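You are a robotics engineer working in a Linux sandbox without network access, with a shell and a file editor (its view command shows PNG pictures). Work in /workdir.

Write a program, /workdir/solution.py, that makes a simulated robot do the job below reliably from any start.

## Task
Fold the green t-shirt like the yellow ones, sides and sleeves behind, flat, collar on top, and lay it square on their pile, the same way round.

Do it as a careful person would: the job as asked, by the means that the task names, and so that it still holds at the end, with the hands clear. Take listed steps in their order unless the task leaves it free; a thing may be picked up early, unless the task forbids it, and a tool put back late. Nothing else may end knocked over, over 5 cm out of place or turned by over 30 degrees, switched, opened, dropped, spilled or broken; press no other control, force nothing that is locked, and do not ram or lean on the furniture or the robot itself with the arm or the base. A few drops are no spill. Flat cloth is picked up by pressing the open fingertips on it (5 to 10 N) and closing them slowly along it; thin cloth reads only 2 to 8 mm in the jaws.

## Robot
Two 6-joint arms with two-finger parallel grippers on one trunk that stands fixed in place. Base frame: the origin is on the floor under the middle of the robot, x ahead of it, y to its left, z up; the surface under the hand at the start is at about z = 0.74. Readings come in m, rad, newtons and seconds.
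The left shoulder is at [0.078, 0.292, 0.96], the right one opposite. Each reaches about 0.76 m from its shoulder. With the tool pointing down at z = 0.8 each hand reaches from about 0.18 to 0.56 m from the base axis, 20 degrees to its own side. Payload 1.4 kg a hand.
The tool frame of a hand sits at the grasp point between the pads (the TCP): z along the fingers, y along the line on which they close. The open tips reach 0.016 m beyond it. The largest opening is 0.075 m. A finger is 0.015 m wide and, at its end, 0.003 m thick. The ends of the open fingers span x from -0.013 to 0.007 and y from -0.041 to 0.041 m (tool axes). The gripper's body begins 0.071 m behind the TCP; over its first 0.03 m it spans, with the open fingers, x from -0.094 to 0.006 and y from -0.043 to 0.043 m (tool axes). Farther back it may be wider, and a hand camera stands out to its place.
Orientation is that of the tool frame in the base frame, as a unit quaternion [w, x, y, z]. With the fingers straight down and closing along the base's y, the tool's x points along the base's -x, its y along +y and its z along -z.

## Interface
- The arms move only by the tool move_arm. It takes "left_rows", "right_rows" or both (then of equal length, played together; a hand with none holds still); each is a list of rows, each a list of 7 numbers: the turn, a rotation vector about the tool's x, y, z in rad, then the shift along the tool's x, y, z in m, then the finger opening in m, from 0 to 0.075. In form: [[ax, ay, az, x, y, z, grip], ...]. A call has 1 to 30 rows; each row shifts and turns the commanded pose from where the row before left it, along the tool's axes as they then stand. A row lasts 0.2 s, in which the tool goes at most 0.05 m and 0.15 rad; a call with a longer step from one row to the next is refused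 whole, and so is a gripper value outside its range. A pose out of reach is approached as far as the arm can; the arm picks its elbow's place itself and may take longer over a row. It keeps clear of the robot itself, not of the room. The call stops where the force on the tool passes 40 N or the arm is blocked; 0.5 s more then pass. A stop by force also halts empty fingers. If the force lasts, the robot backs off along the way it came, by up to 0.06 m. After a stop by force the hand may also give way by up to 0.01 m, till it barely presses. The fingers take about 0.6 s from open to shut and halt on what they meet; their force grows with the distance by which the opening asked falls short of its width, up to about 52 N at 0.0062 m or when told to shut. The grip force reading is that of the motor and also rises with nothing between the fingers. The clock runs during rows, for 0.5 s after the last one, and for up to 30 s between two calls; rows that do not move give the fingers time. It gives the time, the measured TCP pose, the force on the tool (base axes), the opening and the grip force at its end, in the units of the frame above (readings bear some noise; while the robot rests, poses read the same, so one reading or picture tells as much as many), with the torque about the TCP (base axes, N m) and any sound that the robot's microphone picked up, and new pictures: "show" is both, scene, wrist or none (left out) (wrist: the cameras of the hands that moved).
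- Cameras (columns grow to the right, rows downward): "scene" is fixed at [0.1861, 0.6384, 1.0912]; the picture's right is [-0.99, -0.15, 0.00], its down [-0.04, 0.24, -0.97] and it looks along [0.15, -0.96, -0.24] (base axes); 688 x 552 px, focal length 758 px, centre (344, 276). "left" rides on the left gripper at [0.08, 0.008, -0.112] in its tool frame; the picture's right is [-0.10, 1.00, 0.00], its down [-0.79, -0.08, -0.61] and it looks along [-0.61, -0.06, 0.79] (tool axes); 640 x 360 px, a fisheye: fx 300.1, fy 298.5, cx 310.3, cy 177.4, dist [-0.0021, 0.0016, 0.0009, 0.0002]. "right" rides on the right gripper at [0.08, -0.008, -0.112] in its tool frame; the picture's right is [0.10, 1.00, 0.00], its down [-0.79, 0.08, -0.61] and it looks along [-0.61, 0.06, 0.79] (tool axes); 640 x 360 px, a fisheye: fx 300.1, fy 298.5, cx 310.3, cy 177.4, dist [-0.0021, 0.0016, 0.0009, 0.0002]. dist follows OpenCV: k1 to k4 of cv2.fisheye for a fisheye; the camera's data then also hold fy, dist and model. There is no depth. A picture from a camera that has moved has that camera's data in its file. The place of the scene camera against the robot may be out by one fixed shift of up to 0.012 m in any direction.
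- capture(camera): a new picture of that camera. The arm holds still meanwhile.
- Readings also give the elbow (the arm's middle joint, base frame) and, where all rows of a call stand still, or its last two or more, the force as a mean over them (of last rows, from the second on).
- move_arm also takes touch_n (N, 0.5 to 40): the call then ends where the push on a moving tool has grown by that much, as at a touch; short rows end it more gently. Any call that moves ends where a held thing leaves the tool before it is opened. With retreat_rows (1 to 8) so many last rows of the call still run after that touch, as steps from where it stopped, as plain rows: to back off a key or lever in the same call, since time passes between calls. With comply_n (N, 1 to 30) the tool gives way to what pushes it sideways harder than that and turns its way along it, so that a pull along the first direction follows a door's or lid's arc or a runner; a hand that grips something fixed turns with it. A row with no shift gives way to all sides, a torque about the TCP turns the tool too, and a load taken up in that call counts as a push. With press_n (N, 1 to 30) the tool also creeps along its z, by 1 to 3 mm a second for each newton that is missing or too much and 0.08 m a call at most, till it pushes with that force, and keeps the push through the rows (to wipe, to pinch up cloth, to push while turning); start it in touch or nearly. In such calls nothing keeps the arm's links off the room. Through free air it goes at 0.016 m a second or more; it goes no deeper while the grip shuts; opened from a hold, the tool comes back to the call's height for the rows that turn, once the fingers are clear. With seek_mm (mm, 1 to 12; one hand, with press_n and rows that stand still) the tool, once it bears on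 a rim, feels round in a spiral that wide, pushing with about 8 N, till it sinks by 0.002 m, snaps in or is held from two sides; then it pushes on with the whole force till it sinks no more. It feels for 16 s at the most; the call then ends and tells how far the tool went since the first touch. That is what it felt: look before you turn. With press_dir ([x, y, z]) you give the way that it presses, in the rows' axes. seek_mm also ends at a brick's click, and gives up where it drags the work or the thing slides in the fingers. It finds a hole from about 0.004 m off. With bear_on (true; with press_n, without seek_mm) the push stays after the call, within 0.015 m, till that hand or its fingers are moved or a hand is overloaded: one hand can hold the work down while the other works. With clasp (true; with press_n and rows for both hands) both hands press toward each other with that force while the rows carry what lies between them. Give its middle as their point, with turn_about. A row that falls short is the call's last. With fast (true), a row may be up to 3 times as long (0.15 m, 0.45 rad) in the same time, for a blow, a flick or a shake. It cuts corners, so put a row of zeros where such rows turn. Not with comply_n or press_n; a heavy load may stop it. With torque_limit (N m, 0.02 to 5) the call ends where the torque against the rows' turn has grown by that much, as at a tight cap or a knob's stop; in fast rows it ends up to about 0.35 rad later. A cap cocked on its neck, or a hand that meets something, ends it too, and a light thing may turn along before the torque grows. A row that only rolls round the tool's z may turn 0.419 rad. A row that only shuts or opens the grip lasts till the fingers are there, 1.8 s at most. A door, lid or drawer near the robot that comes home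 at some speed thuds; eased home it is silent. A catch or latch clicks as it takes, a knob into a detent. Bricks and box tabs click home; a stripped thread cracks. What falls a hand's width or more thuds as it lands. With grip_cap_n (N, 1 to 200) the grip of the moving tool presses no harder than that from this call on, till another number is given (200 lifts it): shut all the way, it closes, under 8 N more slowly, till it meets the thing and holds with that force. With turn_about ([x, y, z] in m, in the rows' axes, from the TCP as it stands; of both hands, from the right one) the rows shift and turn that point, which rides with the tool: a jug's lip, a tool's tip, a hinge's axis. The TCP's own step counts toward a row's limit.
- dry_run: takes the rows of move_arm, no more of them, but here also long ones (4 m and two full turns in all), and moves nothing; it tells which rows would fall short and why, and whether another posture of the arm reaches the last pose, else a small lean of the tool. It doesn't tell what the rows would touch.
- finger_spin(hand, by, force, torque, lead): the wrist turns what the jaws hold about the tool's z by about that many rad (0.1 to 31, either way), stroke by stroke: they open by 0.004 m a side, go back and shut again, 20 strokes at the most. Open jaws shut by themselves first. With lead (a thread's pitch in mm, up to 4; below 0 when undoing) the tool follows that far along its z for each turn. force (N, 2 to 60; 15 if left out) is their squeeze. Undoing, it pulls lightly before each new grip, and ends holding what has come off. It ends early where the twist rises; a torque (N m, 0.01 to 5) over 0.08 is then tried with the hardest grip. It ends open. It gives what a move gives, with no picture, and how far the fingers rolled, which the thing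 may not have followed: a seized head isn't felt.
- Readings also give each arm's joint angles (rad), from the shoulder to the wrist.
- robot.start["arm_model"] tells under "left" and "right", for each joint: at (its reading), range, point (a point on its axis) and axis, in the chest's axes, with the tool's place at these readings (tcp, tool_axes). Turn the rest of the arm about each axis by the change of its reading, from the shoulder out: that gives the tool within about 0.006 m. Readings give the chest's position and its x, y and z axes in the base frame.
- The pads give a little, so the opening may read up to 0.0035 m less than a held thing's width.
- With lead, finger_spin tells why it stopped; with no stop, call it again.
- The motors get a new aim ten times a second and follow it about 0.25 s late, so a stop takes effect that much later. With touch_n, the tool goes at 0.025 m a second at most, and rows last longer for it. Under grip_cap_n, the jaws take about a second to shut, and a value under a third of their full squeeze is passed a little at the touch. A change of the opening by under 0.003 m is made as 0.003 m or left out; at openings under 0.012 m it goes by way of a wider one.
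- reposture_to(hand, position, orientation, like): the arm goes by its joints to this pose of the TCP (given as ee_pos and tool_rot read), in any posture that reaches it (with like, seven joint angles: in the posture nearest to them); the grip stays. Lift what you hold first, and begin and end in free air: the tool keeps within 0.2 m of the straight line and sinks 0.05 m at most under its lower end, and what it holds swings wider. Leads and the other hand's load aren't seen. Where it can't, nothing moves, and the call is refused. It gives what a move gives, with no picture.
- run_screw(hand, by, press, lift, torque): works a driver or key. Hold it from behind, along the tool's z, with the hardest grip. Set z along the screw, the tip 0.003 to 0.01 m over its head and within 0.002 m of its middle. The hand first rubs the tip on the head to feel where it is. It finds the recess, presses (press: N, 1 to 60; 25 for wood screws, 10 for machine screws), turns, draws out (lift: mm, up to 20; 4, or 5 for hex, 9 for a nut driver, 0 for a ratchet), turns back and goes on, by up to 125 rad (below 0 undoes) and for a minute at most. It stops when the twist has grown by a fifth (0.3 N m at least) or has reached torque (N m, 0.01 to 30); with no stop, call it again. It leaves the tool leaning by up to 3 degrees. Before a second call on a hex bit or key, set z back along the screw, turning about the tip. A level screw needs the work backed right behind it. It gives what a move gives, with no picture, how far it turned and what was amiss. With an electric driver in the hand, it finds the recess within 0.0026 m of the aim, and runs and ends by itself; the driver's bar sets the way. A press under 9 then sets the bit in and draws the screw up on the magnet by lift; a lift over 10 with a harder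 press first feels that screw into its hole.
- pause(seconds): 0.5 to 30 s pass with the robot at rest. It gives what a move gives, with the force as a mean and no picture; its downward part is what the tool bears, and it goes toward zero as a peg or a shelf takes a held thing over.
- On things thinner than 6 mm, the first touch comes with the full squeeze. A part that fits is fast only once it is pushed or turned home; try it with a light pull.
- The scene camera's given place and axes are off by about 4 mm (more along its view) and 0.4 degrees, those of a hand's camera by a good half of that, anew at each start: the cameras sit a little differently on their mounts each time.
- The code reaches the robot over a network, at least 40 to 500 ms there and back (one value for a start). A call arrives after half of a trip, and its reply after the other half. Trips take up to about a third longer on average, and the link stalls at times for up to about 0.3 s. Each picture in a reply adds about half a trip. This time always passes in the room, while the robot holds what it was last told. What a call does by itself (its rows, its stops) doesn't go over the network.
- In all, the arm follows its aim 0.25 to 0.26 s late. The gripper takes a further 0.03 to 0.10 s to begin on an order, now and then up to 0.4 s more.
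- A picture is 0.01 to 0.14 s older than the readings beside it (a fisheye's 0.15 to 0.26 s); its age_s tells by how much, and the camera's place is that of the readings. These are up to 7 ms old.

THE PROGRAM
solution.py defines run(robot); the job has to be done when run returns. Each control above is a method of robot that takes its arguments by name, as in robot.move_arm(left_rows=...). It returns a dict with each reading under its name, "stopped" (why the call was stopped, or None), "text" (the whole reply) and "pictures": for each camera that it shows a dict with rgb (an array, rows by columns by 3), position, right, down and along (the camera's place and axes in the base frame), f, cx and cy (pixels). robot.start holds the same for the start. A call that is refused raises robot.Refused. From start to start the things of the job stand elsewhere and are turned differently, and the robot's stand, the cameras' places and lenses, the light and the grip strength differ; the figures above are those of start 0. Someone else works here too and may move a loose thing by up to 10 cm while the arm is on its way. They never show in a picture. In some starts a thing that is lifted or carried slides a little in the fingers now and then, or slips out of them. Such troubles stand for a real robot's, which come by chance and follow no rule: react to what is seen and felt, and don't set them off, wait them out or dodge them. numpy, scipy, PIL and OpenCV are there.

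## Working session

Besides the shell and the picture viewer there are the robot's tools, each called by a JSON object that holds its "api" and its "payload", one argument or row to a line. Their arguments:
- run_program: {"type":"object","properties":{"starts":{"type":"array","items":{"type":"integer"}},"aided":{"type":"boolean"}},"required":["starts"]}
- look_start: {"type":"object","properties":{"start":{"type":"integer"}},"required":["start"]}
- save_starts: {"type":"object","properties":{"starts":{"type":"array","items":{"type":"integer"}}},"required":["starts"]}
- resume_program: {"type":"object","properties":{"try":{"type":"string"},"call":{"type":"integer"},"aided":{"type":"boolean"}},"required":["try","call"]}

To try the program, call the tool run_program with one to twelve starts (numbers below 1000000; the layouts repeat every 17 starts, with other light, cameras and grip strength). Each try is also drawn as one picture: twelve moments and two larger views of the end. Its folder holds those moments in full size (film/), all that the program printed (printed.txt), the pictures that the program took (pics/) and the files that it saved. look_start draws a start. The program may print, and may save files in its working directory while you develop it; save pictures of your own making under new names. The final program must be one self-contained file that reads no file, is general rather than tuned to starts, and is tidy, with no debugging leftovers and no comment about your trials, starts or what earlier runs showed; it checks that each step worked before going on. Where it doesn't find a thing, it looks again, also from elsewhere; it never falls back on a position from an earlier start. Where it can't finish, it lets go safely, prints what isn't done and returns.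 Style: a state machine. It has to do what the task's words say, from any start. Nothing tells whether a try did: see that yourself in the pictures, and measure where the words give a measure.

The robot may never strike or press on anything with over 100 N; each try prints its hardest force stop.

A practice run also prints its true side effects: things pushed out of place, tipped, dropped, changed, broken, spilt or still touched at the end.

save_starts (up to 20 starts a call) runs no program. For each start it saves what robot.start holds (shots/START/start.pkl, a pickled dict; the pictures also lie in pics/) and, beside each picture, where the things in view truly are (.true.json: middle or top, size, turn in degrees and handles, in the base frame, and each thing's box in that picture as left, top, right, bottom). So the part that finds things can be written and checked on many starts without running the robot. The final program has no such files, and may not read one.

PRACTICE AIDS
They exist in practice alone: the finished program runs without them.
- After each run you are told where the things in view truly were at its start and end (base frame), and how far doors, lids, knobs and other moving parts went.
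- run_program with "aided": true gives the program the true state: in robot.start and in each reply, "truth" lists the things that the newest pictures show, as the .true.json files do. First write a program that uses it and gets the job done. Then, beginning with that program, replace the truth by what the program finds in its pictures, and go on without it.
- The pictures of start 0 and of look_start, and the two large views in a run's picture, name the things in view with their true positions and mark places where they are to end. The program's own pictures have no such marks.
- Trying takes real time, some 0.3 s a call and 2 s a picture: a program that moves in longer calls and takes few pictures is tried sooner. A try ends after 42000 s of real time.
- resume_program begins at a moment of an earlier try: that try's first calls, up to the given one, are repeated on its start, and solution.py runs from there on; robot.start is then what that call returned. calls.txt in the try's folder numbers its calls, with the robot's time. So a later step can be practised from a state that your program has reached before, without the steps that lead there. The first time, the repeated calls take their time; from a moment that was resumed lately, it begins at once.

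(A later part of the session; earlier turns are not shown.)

View /workdir/dev/v.png

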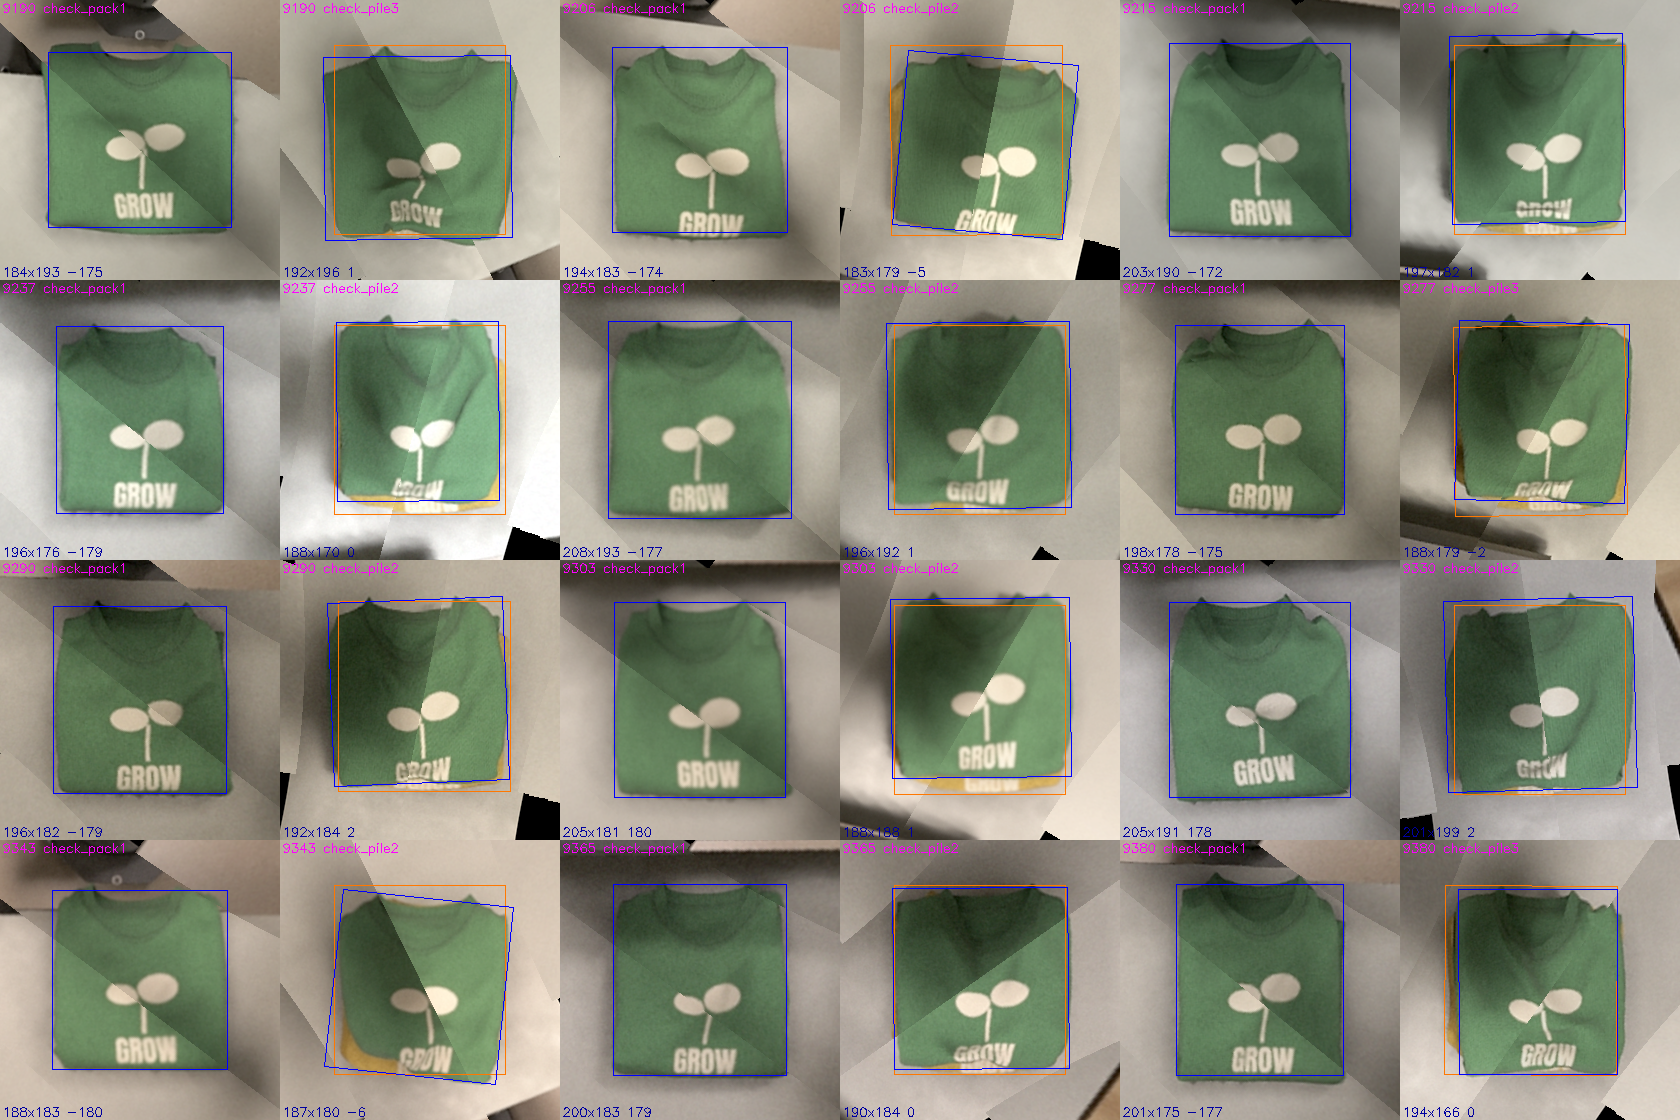

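```bash
cd /workdir && wc -l src/* && cat src/a_motion.py
```

```text
  336 src/a_motion.py
  352 src/b_camera.py
  186 src/c_hands.py
  357 src/d_job.py
 1231 total
"""Fold the green t-shirt and lay it on the pile of yellow ones."""
import cv2
import numpy as np
from scipy.optimize import least_squares
from scipy.spatial.transform import Rotation

HANDS = ("left", "right")
SIDE = {"left": 1, "right": -1}
OTHER = {"left": "right", "right": "left"}
TABLE = 0.740
UP = np.array([0.0, 0.0, 1.0])


class Failed(Exception):
    """A step did not work."""


# ------------------------------------------------------------------ poses
# A pose is (x, y, z, heading, tilt, lean): the place of the fingertips and three angles in degrees.
# At zero angles the fingers point down and close along y. The heading turns them about the vertical,
# the tilt points them along the line on which they close, and the lean points them across that line.

DOWN = np.diag([-1.0, 1.0, -1.0])
TIP = np.array([-0.003, 0.0, 0.016])


def turn(vector):
    return Rotation.from_rotvec(vector).as_matrix()


def turn_vector(matrix):
    return Rotation.from_matrix(matrix).as_rotvec()


def to_frames(poses):
    """TCP places and tool axes of poses."""
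    poses = np.atleast_2d(poses)
    axes = Rotation.from_euler("ZXY", poses[:, 3:6] * [1, 1, -1], degrees=True).as_matrix() @ DOWN
    return poses[:, :3] - axes @ TIP, axes


def to_pose(place, axes):
    angles = Rotation.from_matrix(axes @ DOWN).as_euler("ZXY", degrees=True) * [1, 1, -1]
    return np.r_[place + axes @ TIP, angles]


def blend(knots, count):
    """count evenly spread samples of the polyline through knots."""
    knots = np.asarray(knots, float)
    at = np.linspace(0, len(knots) - 1, count)
    return np.maximum(0, 1 - abs(at[:, None] - np.arange(len(knots)))) @ knots


def wrapped(degrees):
    return (degrees + 180) % 360 - 180


def bearing(vector):
    return np.degrees(np.arctan2(vector[1], vector[0]))


def raised(pose, by):
    return np.asarray(pose, float) + [0, 0, by, 0, 0, 0]


# ------------------------------------------------------------------ arms

# Balls that cover the hand (x, y, z, radius in the tool frame): fingers, body, wrist, camera.
HAND_BALLS = np.array([
    [-.005, 0, 0, .016], [-.015, 0, -.035, .028], [-.070, 0, -.050, .028],
    [-.014, -.022, -.071, .024], [-.014, .022, -.071, .024], [-.074, -.022, -.071, .024], [-.074, .022, -.071, .024],
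    [-.044, 0, -.095, .036], [-.044, 0, -.135, .032], [-.044, 0, -.175, .036],
    [.020, 0, -.112, .008], [.050, 0, -.112, .008], [.083, 0, -.110, .020]])
RADII = np.r_[HAND_BALLS[:, 3], 0.036, 0.044, [0.038] * 6, 0.047, [0.04] * 4, 0.07]
# The hand's outermost corners, without and with its fingertips.
HAND_CORNERS = np.array([[x, side * y, z] for side in (-1, 1) for x, y, z in [
    (.006, .043, -.071), (-.094, .043, -.071), (-.094, .025, -.04), (.09, .005, -.1), (.095, .005, -.12)]])
ALL_CORNERS = np.vstack([HAND_CORNERS, [[x, y, .016] for x in (-.013, .007) for y in (-.016, .016)]])
BEAM = np.array([0.184, 0.876])     # front and top of the room kept round the beam that carries the arms


class Arm:
    """Kinematics of one arm, the error of its readings, and what it was last told."""

    USED = [0, 1, 3, 4, 5, 6]

    def __init__(self, model, chest):
        self.zero = np.array(model["at"])[self.USED]
        self.limits = np.array(model["range"])[self.USED]
        self.points = np.array(model["point"])[self.USED] + chest
        axes = np.array(model["axis"])[self.USED]
        self.axes = axes / np.linalg.norm(axes, axis=1, keepdims=True)
        self.tcp = np.array(model["tcp"]) + chest
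        self.tool = Rotation.from_matrix(np.array(model["tool_axes"]).T).as_matrix()
        (place,), (tool,), (joints,) = self.forward(np.array([[0, 0, 0, 0, np.pi / 2, 0]]))
        self.side = -np.sign(self.axes[0, 2])
        self.foot = joints[0, :2]
        self.shoulder = np.array([joints[1, 0] - joints[0, 0], joints[1, 2]])
        forearm = joints[3] - joints[2]
        self.lengths = np.linalg.norm(joints[2] - joints[1]), np.linalg.norm(forearm), joints[4, 2] - joints[3, 2]
        self.kink = np.arctan2(forearm[0], forearm[2])
        self.wrist_to_tcp = tool.T @ (place - joints[3] - self.lengths[2] * UP)
        self.home_sway = 0
        self.home_sway = self.sway(np.array([[*self.foot + [0.3, 0], TABLE]]), DOWN[None])[1]
        self.error = np.zeros(3)      # by how much the three wrist joints are truly off their readings
        self.place = self.frame = self.grip = None

    def forward(self, q):
        """TCP places, tool axes and joint places at the joint angles q (one set in each row)."""
        frame, shift, joints = np.tile(np.eye(3), (len(q), 1, 1)), np.zeros((len(q), 3)), []
        for i in range(6):
            joints.append(frame @ self.points[i] + shift)
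            frame = frame @ turn(np.outer(q[:, i] - self.zero[i], self.axes[i]))
            shift = joints[-1] - frame @ self.points[i]
        return frame @ self.tcp + shift, frame @ self.tool, np.stack(joints, 1)

    def inverse(self, place, frame):
        """Joint angles, their margins to the limits (negative: out of reach), and the balls' middles."""
        upper, fore, last = self.lengths
        wrist = place - frame @ self.wrist_to_tcp
        flat = wrist[:, :2] - self.foot
        radius = np.linalg.norm(flat, axis=1)
        out = np.c_[flat / radius[:, None], 0 * radius]
        across = np.cross(UP, out)

        def ray(pitch):
            return np.sin(pitch)[:, None] * out + np.cos(pitch)[:, None] * UP

        fingers = frame[:, :, 2]
        pitch = np.arctan2((fingers * out).sum(1), fingers[:, 2]) % (2 * np.pi)
        span = np.c_[radius - last * np.sin(pitch), wrist[:, 2] - last * np.cos(pitch)] - self.shoulder
        stretch = ((span ** 2).sum(1) - upper ** 2 - fore ** 2) / (2 * upper * fore)
        bend = np.arccos(np.clip(stretch, -1, 1))
        lift = np.arctan2(*span.T) - np.arctan2(fore * np.sin(bend), upper + fore * np.cos(bend))
        motor = ray(pitch - np.pi / 2)
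        roll = np.einsum("ni,nij->nj", motor, frame)
        q = np.c_[-self.side * np.arctan2(flat[:, 1], flat[:, 0]), lift, bend - self.kink,
                  pitch - lift - bend + self.kink,
                  np.pi / 2 + self.side * np.arcsin(np.clip((fingers * across).sum(1), -1, 1)),
                  np.arctan2(-self.side * roll[:, 1], -roll[:, 0])]
        margins = np.c_[np.minimum(q - self.limits[:, 0], self.limits[:, 1] - q), 1.0 - stretch]
        shoulder = np.r_[self.foot, self.shoulder[1]] + self.shoulder[0] * out
        elbow = shoulder + upper * ray(lift)
        balls = np.concatenate([
            place[:, None] + HAND_BALLS[:, :3] @ frame.transpose(0, 2, 1),
            (wrist + 0.066 * motor)[:, None], (wrist - 0.05 * ray(pitch))[:, None],
            np.linspace(elbow + 0.06 * ray(lift + q[:, 2] - np.pi / 2), wrist - last * ray(pitch), 7, axis=1),
            np.linspace(shoulder, elbow, 5, axis=1)], axis=1)
        return q, margins, balls

    def sway(self, places, frames):
        """The turn and the shift of the TCP for a radian at each of the three wrist joints."""
        q = self.inverse(places, frames)[0]
        azimuth, pitch = -self.side * q[:, 0], q[:, 1:4].sum(1)
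        c, s = np.cos(azimuth), np.sin(azimuth)
        axes = np.stack([np.c_[-s, c, 0 * c], np.c_[-np.cos(pitch) * c, -np.cos(pitch) * s, np.sin(pitch)],
                         frames[:, :, 2]], 1)
        shifts = np.cross(axes, (frames @ self.wrist_to_tcp)[:, None])
        shifts[:, 0] -= self.lengths[2] * axes[:, 1]
        return axes, shifts - self.home_sway

    def as_read(self, poses):
        """What the readings show when the hand truly is at these poses."""
        places, frames = to_frames(poses)
        axes, shifts = self.sway(places, frames)
        return places - self.error @ shifts, turn(-self.error @ axes) @ frames

    def as_true(self, place, frame, error=None):
        """Where the hand truly is when the readings show this place and frame."""
        error = self.error if error is None else error
        (axes,), (shifts,) = self.sway(place[None], frame[None])
        return place + error @ shifts, turn(error @ axes) @ frame


class Body:
    """Plans and plays the motions of both arms."""

    def __init__(self, robot):
        self.robot = robot
        self.reply = robot.start
        chest = np.array(robot.start["chest position"])
        self.arms = {hand: Arm(robot.start["arm_model"][hand], chest) for hand in HANDS}
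        self.pile = None
        for hand, arm in self.arms.items():
            arm.place, arm.frame = self.reading(hand)
            arm.grip = 0.075

    def reading(self, hand):
        w, x, y, z = self.reply[hand + "_tool_rot"]
        return np.array(self.reply[hand + "_ee_pos"], float), Rotation.from_quat([x, y, z, w]).as_matrix()

    def pose(self, hand):
        return to_pose(*self.arms[hand].as_true(*self.reading(hand)))

    def holds(self, hand):
        return self.reply[hand + "_gripper_width"] > 0.0007 and self.reply[hand + "_grasp_force"] > 3.5

    # Planning

    def shortfalls(self, frames):
        """By how much (m) motions lack reach, or room from the robot itself, the table and the pile."""
        balls, lacks = {}, []
        for hand, arm in self.arms.items():
            _, margins, balls[hand] = arm.inverse(*frames.get(hand, (arm.place[None], arm.frame[None])))
            if hand not in frames:
                continue
            places, axes = frames[hand]
            corners = places[:, None] + ALL_CORNERS @ axes.transpose(0, 2, 1)
            bulk, beyond = corners[:, :len(HAND_CORNERS)], corners[..., ::2] - BEAM
            lacks += [0.15 * (0.13 - margins), 0.002 - beyond.max(-1), TABLE + 0.022 - bulk[..., 2]]
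            if self.pile is not None:
                lacks.append(0.016 - self.pile.distance(bulk))
        apart = np.linalg.norm(balls["left"][:, :, None] - balls["right"][:, None], axis=-1)
        lacks.append((0.034 + RADII[:, None] + RADII - apart).max(2))
        return np.maximum(0, np.concatenate([lack.ravel() for lack in lacks]))

    def plan(self, wishes, leeway):
        """Bend the angles of the wished paths as little as makes them possible.

        leeway gives, for knots along a path, the degrees of heading, tilt and lean that are cheap to give.
        Returns the paths and their cost, which is infinite where they are still not possible."""
        hands = list(wishes)
        count = len(wishes[hands[0]])
        leeway = np.array(leeway, float)

        def paths(x):
            knots = x.reshape(len(hands), -1, 3) * leeway
            return {hand: wishes[hand] + np.c_[np.zeros((count, 3)), blend(knot, count)]
                    for hand, knot in zip(hands, knots)}

        def lacks(x):
            return self.shortfalls({hand: self.arms[hand].as_read(path) for hand, path in paths(x).items()})

        def residuals(x):
            changes = np.diff(x.reshape(len(hands), -1, 3) * leeway, axis=1) / 20
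            return np.r_[x, changes.ravel(), lacks(x) / 0.002]

        fit = least_squares(residuals, np.zeros(len(hands) * leeway.size), max_nfev=25, ftol=1e-2)
        return paths(fit.x), 2 * fit.cost if lacks(fit.x).max() < 0.008 else np.inf

    def best_plan(self, choices, leeway):
        """The cheapest plan among several wishes; a cheap one is taken at once."""
        best, least = None, 45
        for wishes in choices:
            paths, cost = self.plan(wishes, leeway)
            if cost < least:
                best, least = paths, cost
            if least < 5:
                break
        if best is None:
            raise Failed("the arms cannot make the move")
        return best

    # Moving

    def call(self, rows, **options):
        """Play rows. Returns whether they all ran."""
        self.reply = self.robot.move_arm(**{hand + "_rows": rows[hand] for hand in rows}, **options)
        whole = not self.reply["stopped"] and not any("out of reach" in key for key in self.reply)
        for hand in rows:
            arm, (place, frame) = self.arms[hand], self.reading(hand)
            if not whole:
                arm.place, arm.frame = place, frame
            elif "press_n" in options:
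                push = frame @ options["press_dir"]
                arm.place = arm.place + push * ((place - arm.place) @ push + 0.004)
        return whole

    def play(self, frames, grip=None, step=0.03, **options):
        """Move through frames, given as the readings would show them, in rows no longer than step."""
        most_turn = 0.28 if options.get("fast") else 0.13
        ways, effort = {}, 0
        for hand, (places, axes) in frames.items():
            arm = self.arms[hand]
            places, axes = np.vstack([arm.place, places]), np.concatenate([arm.frame[None], axes])
            turns = turn_vector(axes[:-1].transpose(0, 2, 1) @ axes[1:])
            ways[hand] = places, axes, turns
            effort = np.maximum(effort, np.maximum(np.linalg.norm(np.diff(places, axis=0), axis=1) / step,
                                                   np.linalg.norm(turns, axis=1) / most_turn))
        total = np.r_[0, np.cumsum(effort + 1e-6)]
        at = np.interp(np.linspace(0, total[-1], int(total[-1]) + 2)[1:], total, np.arange(len(total)))
        for part in np.array_split(at, (len(at) + 29) // 30):
            rows = {hand: [] for hand in ways}
            for hand, (places, axes, turns) in ways.items():
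                arm = self.arms[hand]
                arm.grip = arm.grip if grip is None else grip
                for t in part:
                    i = min(int(t), len(turns) - 1)
                    place, frame = places[i] + (t - i) * (places[i + 1] - places[i]), axes[i] @ turn((t - i) * turns[i])
                    rows[hand].append(np.r_[turn_vector(arm.frame.T @ frame), (place - arm.place) @ arm.frame,
                                            arm.grip].tolist())
                    arm.place, arm.frame = place, frame
            if not self.call(rows, **options):
                return False
        return True

    def follow(self, paths, **options):
        return self.play({hand: self.arms[hand].as_read(path) for hand, path in paths.items()}, **options)

    def travel(self, goals, grip=None):
        """Go through free air to the goal poses, on ways that keep clear of everything."""
        hands, count = list(goals), 19
        ends, floors = [], []
        for hand in hands:
            arm = self.arms[hand]
            ends.append([arm.inverse(arm.place[None], arm.frame[None])[0][0], arm.inverse(*arm.as_read(goals[hand]))[0][0]])
            first, last = arm.place + arm.frame @ TIP, goals[hand][:3]
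            ramp = np.linspace(0, 0.8, count) * np.linalg.norm((last - first)[:2])
            floors.append(np.minimum(np.minimum(first[2] + ramp, last[2] + ramp[::-1]) - 0.008, TABLE + 0.085))
        straight = np.array([blend(pair, 4) for pair in ends])

        def frames(x):
            knots = straight + np.pad(x.reshape(len(hands), 2, 6), [(0, 0), (1, 1), (0, 0)])
            return {hand: self.arms[hand].forward(blend(knot, count))[:2] for hand, knot in zip(hands, knots)}

        def lacks(x):
            way = frames(x)
            low = [floor - (places + axes @ TIP)[:, 2] for floor, (places, axes) in zip(floors, way.values())]
            return np.r_[self.shortfalls(way), np.maximum(0, np.ravel(low))]

        x = np.zeros(12 * len(hands))
        if lacks(x).max() > 0.004:
            x = least_squares(lambda x: np.r_[x / 0.2, lacks(x) / 0.002], x, max_nfev=20, ftol=1e-2, x_scale=0.2).x
        if lacks(x).max() > 0.025 or not self.play(frames(x), grip, step=0.06, fast=True):
            return False
        for hand in hands:
            arm, (place, frame) = self.arms[hand], self.reading(hand)
            arm.place = (arm.place + place) / 2
            arm.frame = arm.frame @ turn(turn_vector(arm.frame.T @ frame) / 2)
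        return True

    def still(self, hands, grips, **options):
        """Rows that only work the fingers."""
        for hand in hands:
            self.arms[hand].grip = grips[-1]
        return self.call({hand: [[0.0] * 6 + [float(grip)] for grip in grips] for hand in hands}, **options)
```

```bash
cd /workdir && cat src/b_camera.py
```

```text
# ------------------------------------------------------------------ pictures

# Half the outline of the spread shirt: (along the shirt from its hem, across from its middle).
HALF_SHIRT = np.array([[0, .1505], [.2305, .150], [.217, .188], [.298, .2365], [.306, .2305], [.3485, .1523],
                       [.3854, .064], [.396, .05], [.3845, .027]])
SHIRT = np.vstack([HALF_SHIRT * [1, -1], [[.382, 0]], HALF_SHIRT[::-1]])
CLOTH = TABLE + 0.002
# The same for a folded shirt of the pile, from its middle.
HALF_FOLDED = np.array([[-.097, .02], [-.093, .055], [-.082, .08], [.06, .086], [.074, .075], [.08, .06], [.091, .047]])
FOLDED = np.vstack([HALF_FOLDED * [1, -1], [[.085, 0]], HALF_FOLDED[::-1]])


class Spot:
    """A place and heading (degrees) on the table, with axes u ahead and v to the left."""

    def __init__(self, x, y, heading):
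        self.origin, self.heading = np.array([x, y], float), float(heading)
        self.axes = turn([0, 0, np.radians(heading)])[:2, :2]

    def world(self, points):
        return self.origin + np.asarray(points) @ self.axes.T

    def local(self, points):
        return (np.asarray(points)[..., :2] - self.origin) @ self.axes

    def moved(self, u, v, heading=0):
        return Spot(*self.world([u, v]), self.heading + heading)

    def shift(self, u, v, up):
        return np.r_[self.axes @ [u, v], up]

    def pose(self, u, v, height, heading=0, tilt=0, lean=0):
        return np.r_[self.world([u, v]), TABLE + height, self.heading + heading, tilt, lean]


class Pile(Spot):
    """The pile of folded shirts, with u toward the collar."""

    length, width, height = 0.199, 0.18, 0.041

    def distance(self, points):
        beyond = np.concatenate([abs(self.local(points)) - [self.length / 2, self.width / 2],
                                 points[..., 2:] - TABLE - self.height], -1)
        return np.linalg.norm(np.maximum(beyond, 0), axis=-1) + np.minimum(beyond.max(-1), 0)


PILE_TOP = TABLE + Pile.height
PILE_RIM = PILE_TOP - 0.01


def outside(points, polygon):
    """Signed distances of points from an anticlockwise polygon."""
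    sides = np.roll(polygon, -1, 0) - polygon
    offsets = points[:, None] - polygon
    offsets = offsets - np.clip((offsets * sides).sum(-1) / (sides ** 2).sum(-1), 0, 1)[..., None] * sides
    nearest = (offsets ** 2).sum(-1).argmin(1)
    offsets, sides = offsets[np.arange(len(points)), nearest], sides[nearest]
    return np.linalg.norm(offsets, axis=1) * np.sign(offsets[:, 0] * sides[:, 1] - offsets[:, 1] * sides[:, 0])


def balanced(rgb, clear):
    """The smoothed picture with the camera's colour cast taken out, as judged by the light grey table."""
    rgb = cv2.GaussianBlur(rgb.astype(np.float32), (0, 0), 0.9)
    colours = rgb[clear]
    table = np.median(colours[colours[:, 2] >= np.percentile(colours[:, 2], 75)], axis=0) + 1
    return rgb * np.clip(table[1] / table * [1.05, 1, 0.91], 0.87, 1.13).astype(np.float32)


def cleaned(mask):
    return cv2.morphologyEx(mask.astype(np.uint8), cv2.MORPH_OPEN, np.ones((3, 3), np.uint8))


def grown(mask, pixels, border=0):
    return cv2.dilate(mask.astype(np.uint8), np.ones((2 * pixels + 1,) * 2, np.uint8), borderValue=border) > 0


def touching(mask, other):
    """The patches of mask that reach into other."""
    _, labels = cv2.connectedComponents(mask.astype(np.uint8))
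    return mask & np.isin(labels, labels[mask & other])


def blobs(score, low, high):
    """The patches where score is over low and on average over high."""
    _, labels = cv2.connectedComponents(cleaned(score > low))
    sizes = np.bincount(labels.ravel())
    return ((sizes > 150) & (np.bincount(labels.ravel(), score.ravel()) > high * sizes))[labels] & (labels > 0)


def rim(mask, hue, clear):
    """The clear pixels on the rim of mask, each moved to where the hue has half faded."""
    contours, _ = cv2.findContours(mask.astype(np.uint8), cv2.RETR_EXTERNAL, cv2.CHAIN_APPROX_NONE)
    pixels = np.vstack([np.zeros((0, 2), int)] + [contour[::3, 0] for contour in contours])
    pixels = pixels[clear[pixels[:, 1], pixels[:, 0]]]
    if not len(pixels):
        return pixels.astype(float)
    slope = np.stack(np.gradient(cv2.GaussianBlur(mask.astype(np.float32), (0, 0), 2))[::-1], -1)
    outward = -slope[pixels[:, 1], pixels[:, 0]]
    outward /= np.linalg.norm(outward, axis=1, keepdims=True) + 1e-9
    steps = np.arange(-4, 4.01, 0.25)
    line = (pixels[:, None] + outward[:, None] * steps[:, None]).astype(np.float32)
    profile = cv2.remap(hue, line[..., 0], line[..., 1], cv2.INTER_LINEAR)
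    inside = (profile > (profile[:, :1] + profile[:, -1:]) / 2).sum(1)
    return pixels + outward * (steps[0] + 0.25 * inside - 0.125)[:, None]


class View:
    """A picture of a hand's camera."""

    FINGER = np.array([[.007, 0, .016], [.007, .003, .016], [-.06, 0, -.06], [.006, .031, -.058], [.006, .02, -.1]])

    def __init__(self, body, hand, picture):
        self.hand, self.arm, self.picture = hand, body.arms[hand], picture
        self.place, self.frame = body.reading(hand)
        axes = Rotation.from_matrix(np.array([picture["right"], picture["down"], picture["along"]]).T).as_matrix()
        self.mount = (picture["position"] - self.place) @ self.frame, self.frame.T @ axes
        self.focus = np.array([picture["f"], picture.get("fy", picture["f"])])
        self.centre = np.array([picture["cx"], picture["cy"]])
        self.clear = ~grown(self.hidden(body.reply[hand + "_gripper_width"]), 5, border=1)
        red, green, blue = cv2.split(balanced(picture["rgb"], self.clear))
        self.masks = {"green": blobs(np.minimum(green - red, green - blue) / (green + 8), 0.11, 0.15),
                      "yellow": blobs((np.minimum(red, green) - blue) / (green + 8), 0.3, 0.41)}
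        covered = grown(self.masks["green"], 5)
        rims = {"green": rim(self.masks["green"], 2 * green - red - blue, self.clear),
                "yellow": rim(self.masks["yellow"], green - blue, self.clear & ~covered),
                "under green": rim(touching(self.masks["yellow"], covered), green - blue, self.clear & ~covered)}
        self.rims = {name: self.rays(pixels) for name, pixels in rims.items()}
        self.bright = red > 0.45 * np.percentile(red, 95)
        self.masks["table"] = covered | self.bright & (red - blue < 0.27 * green)

    def hidden(self, opening):
        """The pixels that show the hand itself or lie outside the lens."""
        rows, columns = self.picture["rgb"].shape[:2]
        mask = cv2.circle(np.ones((rows, columns), np.uint8), self.centre.astype(int).tolist(), int(1.04 * self.focus[0]), 0, -1)
        mask[int(0.73 * rows):] = 1
        place, frame = self.arm.as_true(self.place, self.frame)
        for side in (1, -1):
            corners = self.pixels(place + ((self.FINGER + [0, opening / 2, 0]) * [1, side, 1]) @ frame.T)
            cv2.fillConvexPoly(mask, cv2.convexHull(corners.astype(np.int32)), 1)
        return mask

    def bend(self, angle):
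        return np.polyval([*self.picture["dist"][::-1], 1], angle ** 2)

    def rays(self, pixels):
        flat = (pixels - self.centre) / self.focus
        radius = np.linalg.norm(flat, axis=1) + 1e-9
        angle = radius / self.bend(radius / self.bend(radius))
        return np.c_[flat * (np.sin(angle) / radius)[:, None], np.cos(angle)]

    def camera(self, error=None):
        place, frame = self.arm.as_true(self.place, self.frame, error)
        return place + frame @ self.mount[0], frame @ self.mount[1]

    def ground(self, rays, z, error=None):
        """Where rays meet the level z."""
        place, axes = self.camera(error)
        rays = rays @ axes.T
        return place + rays * ((z - place[2]) / np.minimum(rays[:, 2], -0.02))[:, None]

    def pixels(self, points):
        place, axes = self.camera()
        seen = (points - place) @ axes
        radius = np.linalg.norm(seen[..., :2], axis=-1) + 1e-9
        angle = np.arctan2(radius, seen[..., 2])
        return self.centre + self.focus * seen[..., :2] * (angle * self.bend(angle) / radius)[..., None]

    def sample(self, mask, flat, z):
        """The mask at the places flat on the level z."""
        pixels = self.pixels(np.concatenate([flat, flat[..., :1] * 0 + z], -1)).astype(np.float32)
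        return cv2.remap(mask.astype(np.uint8), pixels[..., 0], pixels[..., 1], cv2.INTER_NEAREST) > 0

    def rim_near(self, colour, z, spot, outline):
        """Every other ray to the rim of this colour near an outline that lies at spot on the level z."""
        rays = self.rims[colour][::2]
        return rays[abs(outside(spot.local(self.ground(rays, z)), outline)) < 0.06]

    def misfit(self, rays, z, spot, outline, error=None):
        """By about how many pixels rays miss an outline that lies at spot on the level z."""
        points, (place, _) = self.ground(rays, z, error), self.camera(error)
        reach = np.linalg.norm(points - place, axis=1)
        return outside(spot.local(points), outline) * self.focus[0] * np.sqrt((place[2] - z) / reach ** 3)


def search(views, colour, z, outline, headings=range(-180, 180, 6)):
    """The rough place of an outline of this colour on the table, and the share of it that is seen filled."""
    cell = 0.008
    flat = np.dstack(np.mgrid[-0.1:1.0:cell, -0.9:0.7:cell])
    votes, counts = 0, 0
    for view in views:
        mask = view.masks[colour]
        weight = np.linalg.norm(np.dstack([flat, flat[..., 0] * 0 + z]) - view.camera()[0], axis=-1) ** -3
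        yes, no = view.sample(mask, flat, z), view.sample(view.bright & ~mask, flat, z)
        votes, counts = votes + weight * yes - weight * no, counts + weight * (yes | no)
    evidence, found = (votes / (counts + 1)).astype(np.float32), []
    middle = (outline.min(0) + outline.max(0)) / 2
    half = int(np.linalg.norm(outline - middle, axis=1).max() / cell) + 1
    for heading in headings:
        corners = Spot(0, 0, heading).world(outline - middle)[:, ::-1] / cell + half
        stencil = cv2.fillPoly(np.zeros((2 * half + 1,) * 2, np.float32), [np.round(corners).astype(np.int32)], 1)
        scores = cv2.filter2D(evidence, -1, stencil / stencil.sum())
        best = np.unravel_index(scores.argmax(), scores.shape)
        found.append((Spot(*flat[best], heading).moved(*-middle), scores[best]))
    return max(found, key=lambda item: item[1])


def settle(misfits, stiffness, scales=(12, 4, 1.5)):
    """Least squares, ever less tolerant of outliers; springs of this stiffness hold the unknowns at zero."""
    def residuals(x, scale):
        misses = misfits(x) / scale
        return np.r_[scale * np.sign(misses) * np.sqrt(np.log1p(misses ** 2)), stiffness * x]

    x = np.zeros(len(stiffness))
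    for scale in scales:
        x = least_squares(residuals, x, args=[scale], max_nfev=12, ftol=1e-3).x
    return x


def find_shirt(views):
    """The spread shirt's place. Its outline also tells the errors of the wrists, which are set here."""
    rough, score = search(views, "green", CLOTH, SHIRT)
    rims = [(view, view.rim_near("green", CLOTH, rough, SHIRT)) for view in views]
    if score < 0.5 or {view.hand for view, rays in rims if len(rays) > 10} != set(HANDS):
        return None

    def unpack(x):
        return rough.moved(*x[:3] * [0.02, 0.02, 4]), dict(zip(HANDS, 0.05 * x[3:].reshape(2, 3)))

    def misfits(x):
        spot, errors = unpack(x)
        return np.concatenate([view.misfit(rays, CLOTH, spot, SHIRT, errors[view.hand]) for view, rays in rims])

    x = settle(misfits, [0] * 3 + [4] * 6)
    if np.median(abs(misfits(x))) > 3.5:
        return None
    spot, errors = unpack(x)
    for view in views:
        view.arm.error = errors[view.hand]
    return spot


def find_table_edge(views):
    """How far ahead of the robot the table begins."""
    flat = np.dstack(np.mgrid[0.18:0.32:0.002, -0.15:0.2:0.005])
    table = sum(view.sample(view.clear & view.masks["table"], flat, TABLE).sum(1) for view in views)
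    other = sum(view.sample(view.clear & ~view.masks["table"], flat, TABLE).sum(1) for view in views)
    return flat[np.cumsum(other - table).argmax(), 0, 0]


def find_pile(views):
    """The pile's place. Its outline and its print, which lies toward the fold, tell where the collar is."""
    rough, score = search(views, "yellow", PILE_RIM, FOLDED)
    rims = [(view, view.rim_near("yellow", PILE_RIM, rough, FOLDED)) for view in views]
    if score < 0.4 or sum(len(rays) for _, rays in rims) < 20:
        return None
    fits = []
    for quarter in range(4):
        def place(x):
            return rough.moved(*x[:3] * [0.01, 0.01, 4] + [0, 0, 90 * quarter])

        def misfits(x):
            outline = FOLDED * (1 + 0.03 * x[3:])
            return np.concatenate([view.misfit(rays, PILE_RIM, place(x), outline) for view, rays in rims])

        x = settle(misfits, [0, 0, 0, 1, 1], (12, 4))
        patch = place(x).world(np.dstack(np.mgrid[-.085:-.02:.004, -.035:.035:.004]))
        printed = np.mean([view.sample(view.bright & ~view.masks["yellow"], patch, PILE_TOP) for view in views])
        fits.append((np.minimum(abs(misfits(x)), 6).mean() - 10 * printed, place(x)))
    spot = min(fits, key=lambda fit: fit[0])[1]
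    return Pile(*spot.origin, wrapped(spot.heading))


def follow_pile(views, pile):
    """The covered pile, moved as little as takes in all the yellow that shows beside the green."""
    points = np.vstack([view.ground(view.rims["under green"], PILE_RIM) for view in views])
    points = points[pile.distance(points) < 0.15]

    def place(x):
        return pile.moved(*x * [0.01, 0.01, 2])

    spot = place(settle(lambda x: np.maximum(outside(place(x).local(points), FOLDED) - 0.006, 0) / 0.002, [2] * 3))
    return Pile(*spot.origin, spot.heading)


def find_pack(views, expected, z):
    """The rectangle round the folded shirt: its middle, headed about as expected, and its size."""
    cell = 0.002
    flat = expected.world(np.dstack(np.mgrid[-0.3:0.3:cell, -0.3:0.3:cell]))
    green = np.array([view.sample(view.masks["green"], flat, z) for view in views])
    other = np.array([view.sample(view.clear & ~view.masks["green"], flat, z) for view in views])
    contours = cv2.findContours(cleaned(green.any(0) & ~other.any(0)), cv2.RETR_EXTERNAL, cv2.CHAIN_APPROX_SIMPLE)[0]
    contours = [contour for contour in contours if cv2.contourArea(contour) * cell ** 2 > 0.01]
    if not contours:
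        return None, None
    columns, rows = cv2.convexHull(max(contours, key=cv2.contourArea))[:, 0].T
    hull = flat[rows, columns]
    sides = (hull - np.roll(hull, 1, 0)) @ expected.axes @ [1, 1j]
    spot = expected.moved(0, 0, np.angle((sides ** 4 / abs(sides) ** 2.7).sum(), deg=True) / 4)
    local = spot.local(hull)
    return spot.moved(*(local.min(0) + local.max(0)) / 2), np.ptp(local, axis=0) + cell


def rim_points(views, z):
    return np.vstack([view.ground(view.rims["green"], z) for view in views])[:, :2]


def onto_rim(points, spot, window=0.012, reach=0.025, share=50):
    """spot moved along its u onto the rim that runs across it within reach; None if none is seen."""
    local = spot.local(points)
    near = (abs(local) < [reach, window]).all(1)
    return spot.moved(np.percentile(local[near, 0], share), 0) if near.sum() >= 3 else None


def onto_fold(points, spot):
    """The same for the shirt's fold, whose rim is notched by the print."""
    return onto_rim(points, spot, 0.045, share=85)


def onto_shoulder(points, spot, side):
    """The same for a shoulder, at the place where the finger behind the rim stands just within the folded side."""
    finger = spot.moved(-0.033, 0, 75 * side)
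    edge = onto_rim(points, finger, 0.008, 0.04, 75)
    if edge:
        spot = spot.moved(0, side * min(finger.local(edge.origin)[0] - 0.0135, 0.006))
    return onto_rim(points, spot, share=85)


def onto_corner(points, spot, window=0.035, reach=0.03):
    """spot moved onto the corner of the rim that points along its u; None if none is seen."""
    local = spot.local(points)
    local = local[(abs(local) < [reach, window]).all(1)]
    if len(local) < 6:
        return None
    tip = np.sort(local[:, 0])[-2]
    return spot.moved(tip, np.median(local[local[:, 0] > tip - 0.01, 1]))


def fit_part(points, spot, outline, about, radius):
    """spot moved so that the part of the outline round the point about lies on the rim."""
    for scale in (radius / 8, 0.006, 0.003):
        pivot = spot.moved(*about)
        near = points[np.linalg.norm(points - pivot.origin, axis=1) < radius + 2 * scale]
        if len(near) < 12:
            return spot

        def place(x):
            return pivot.moved(*x * [0.01, 0.01, 5]).moved(*-np.array(about))

        spot = place(settle(lambda x: outside(place(x).local(near), outline) / scale, [0.005 / scale] * 3, [1]))
    return spot
```

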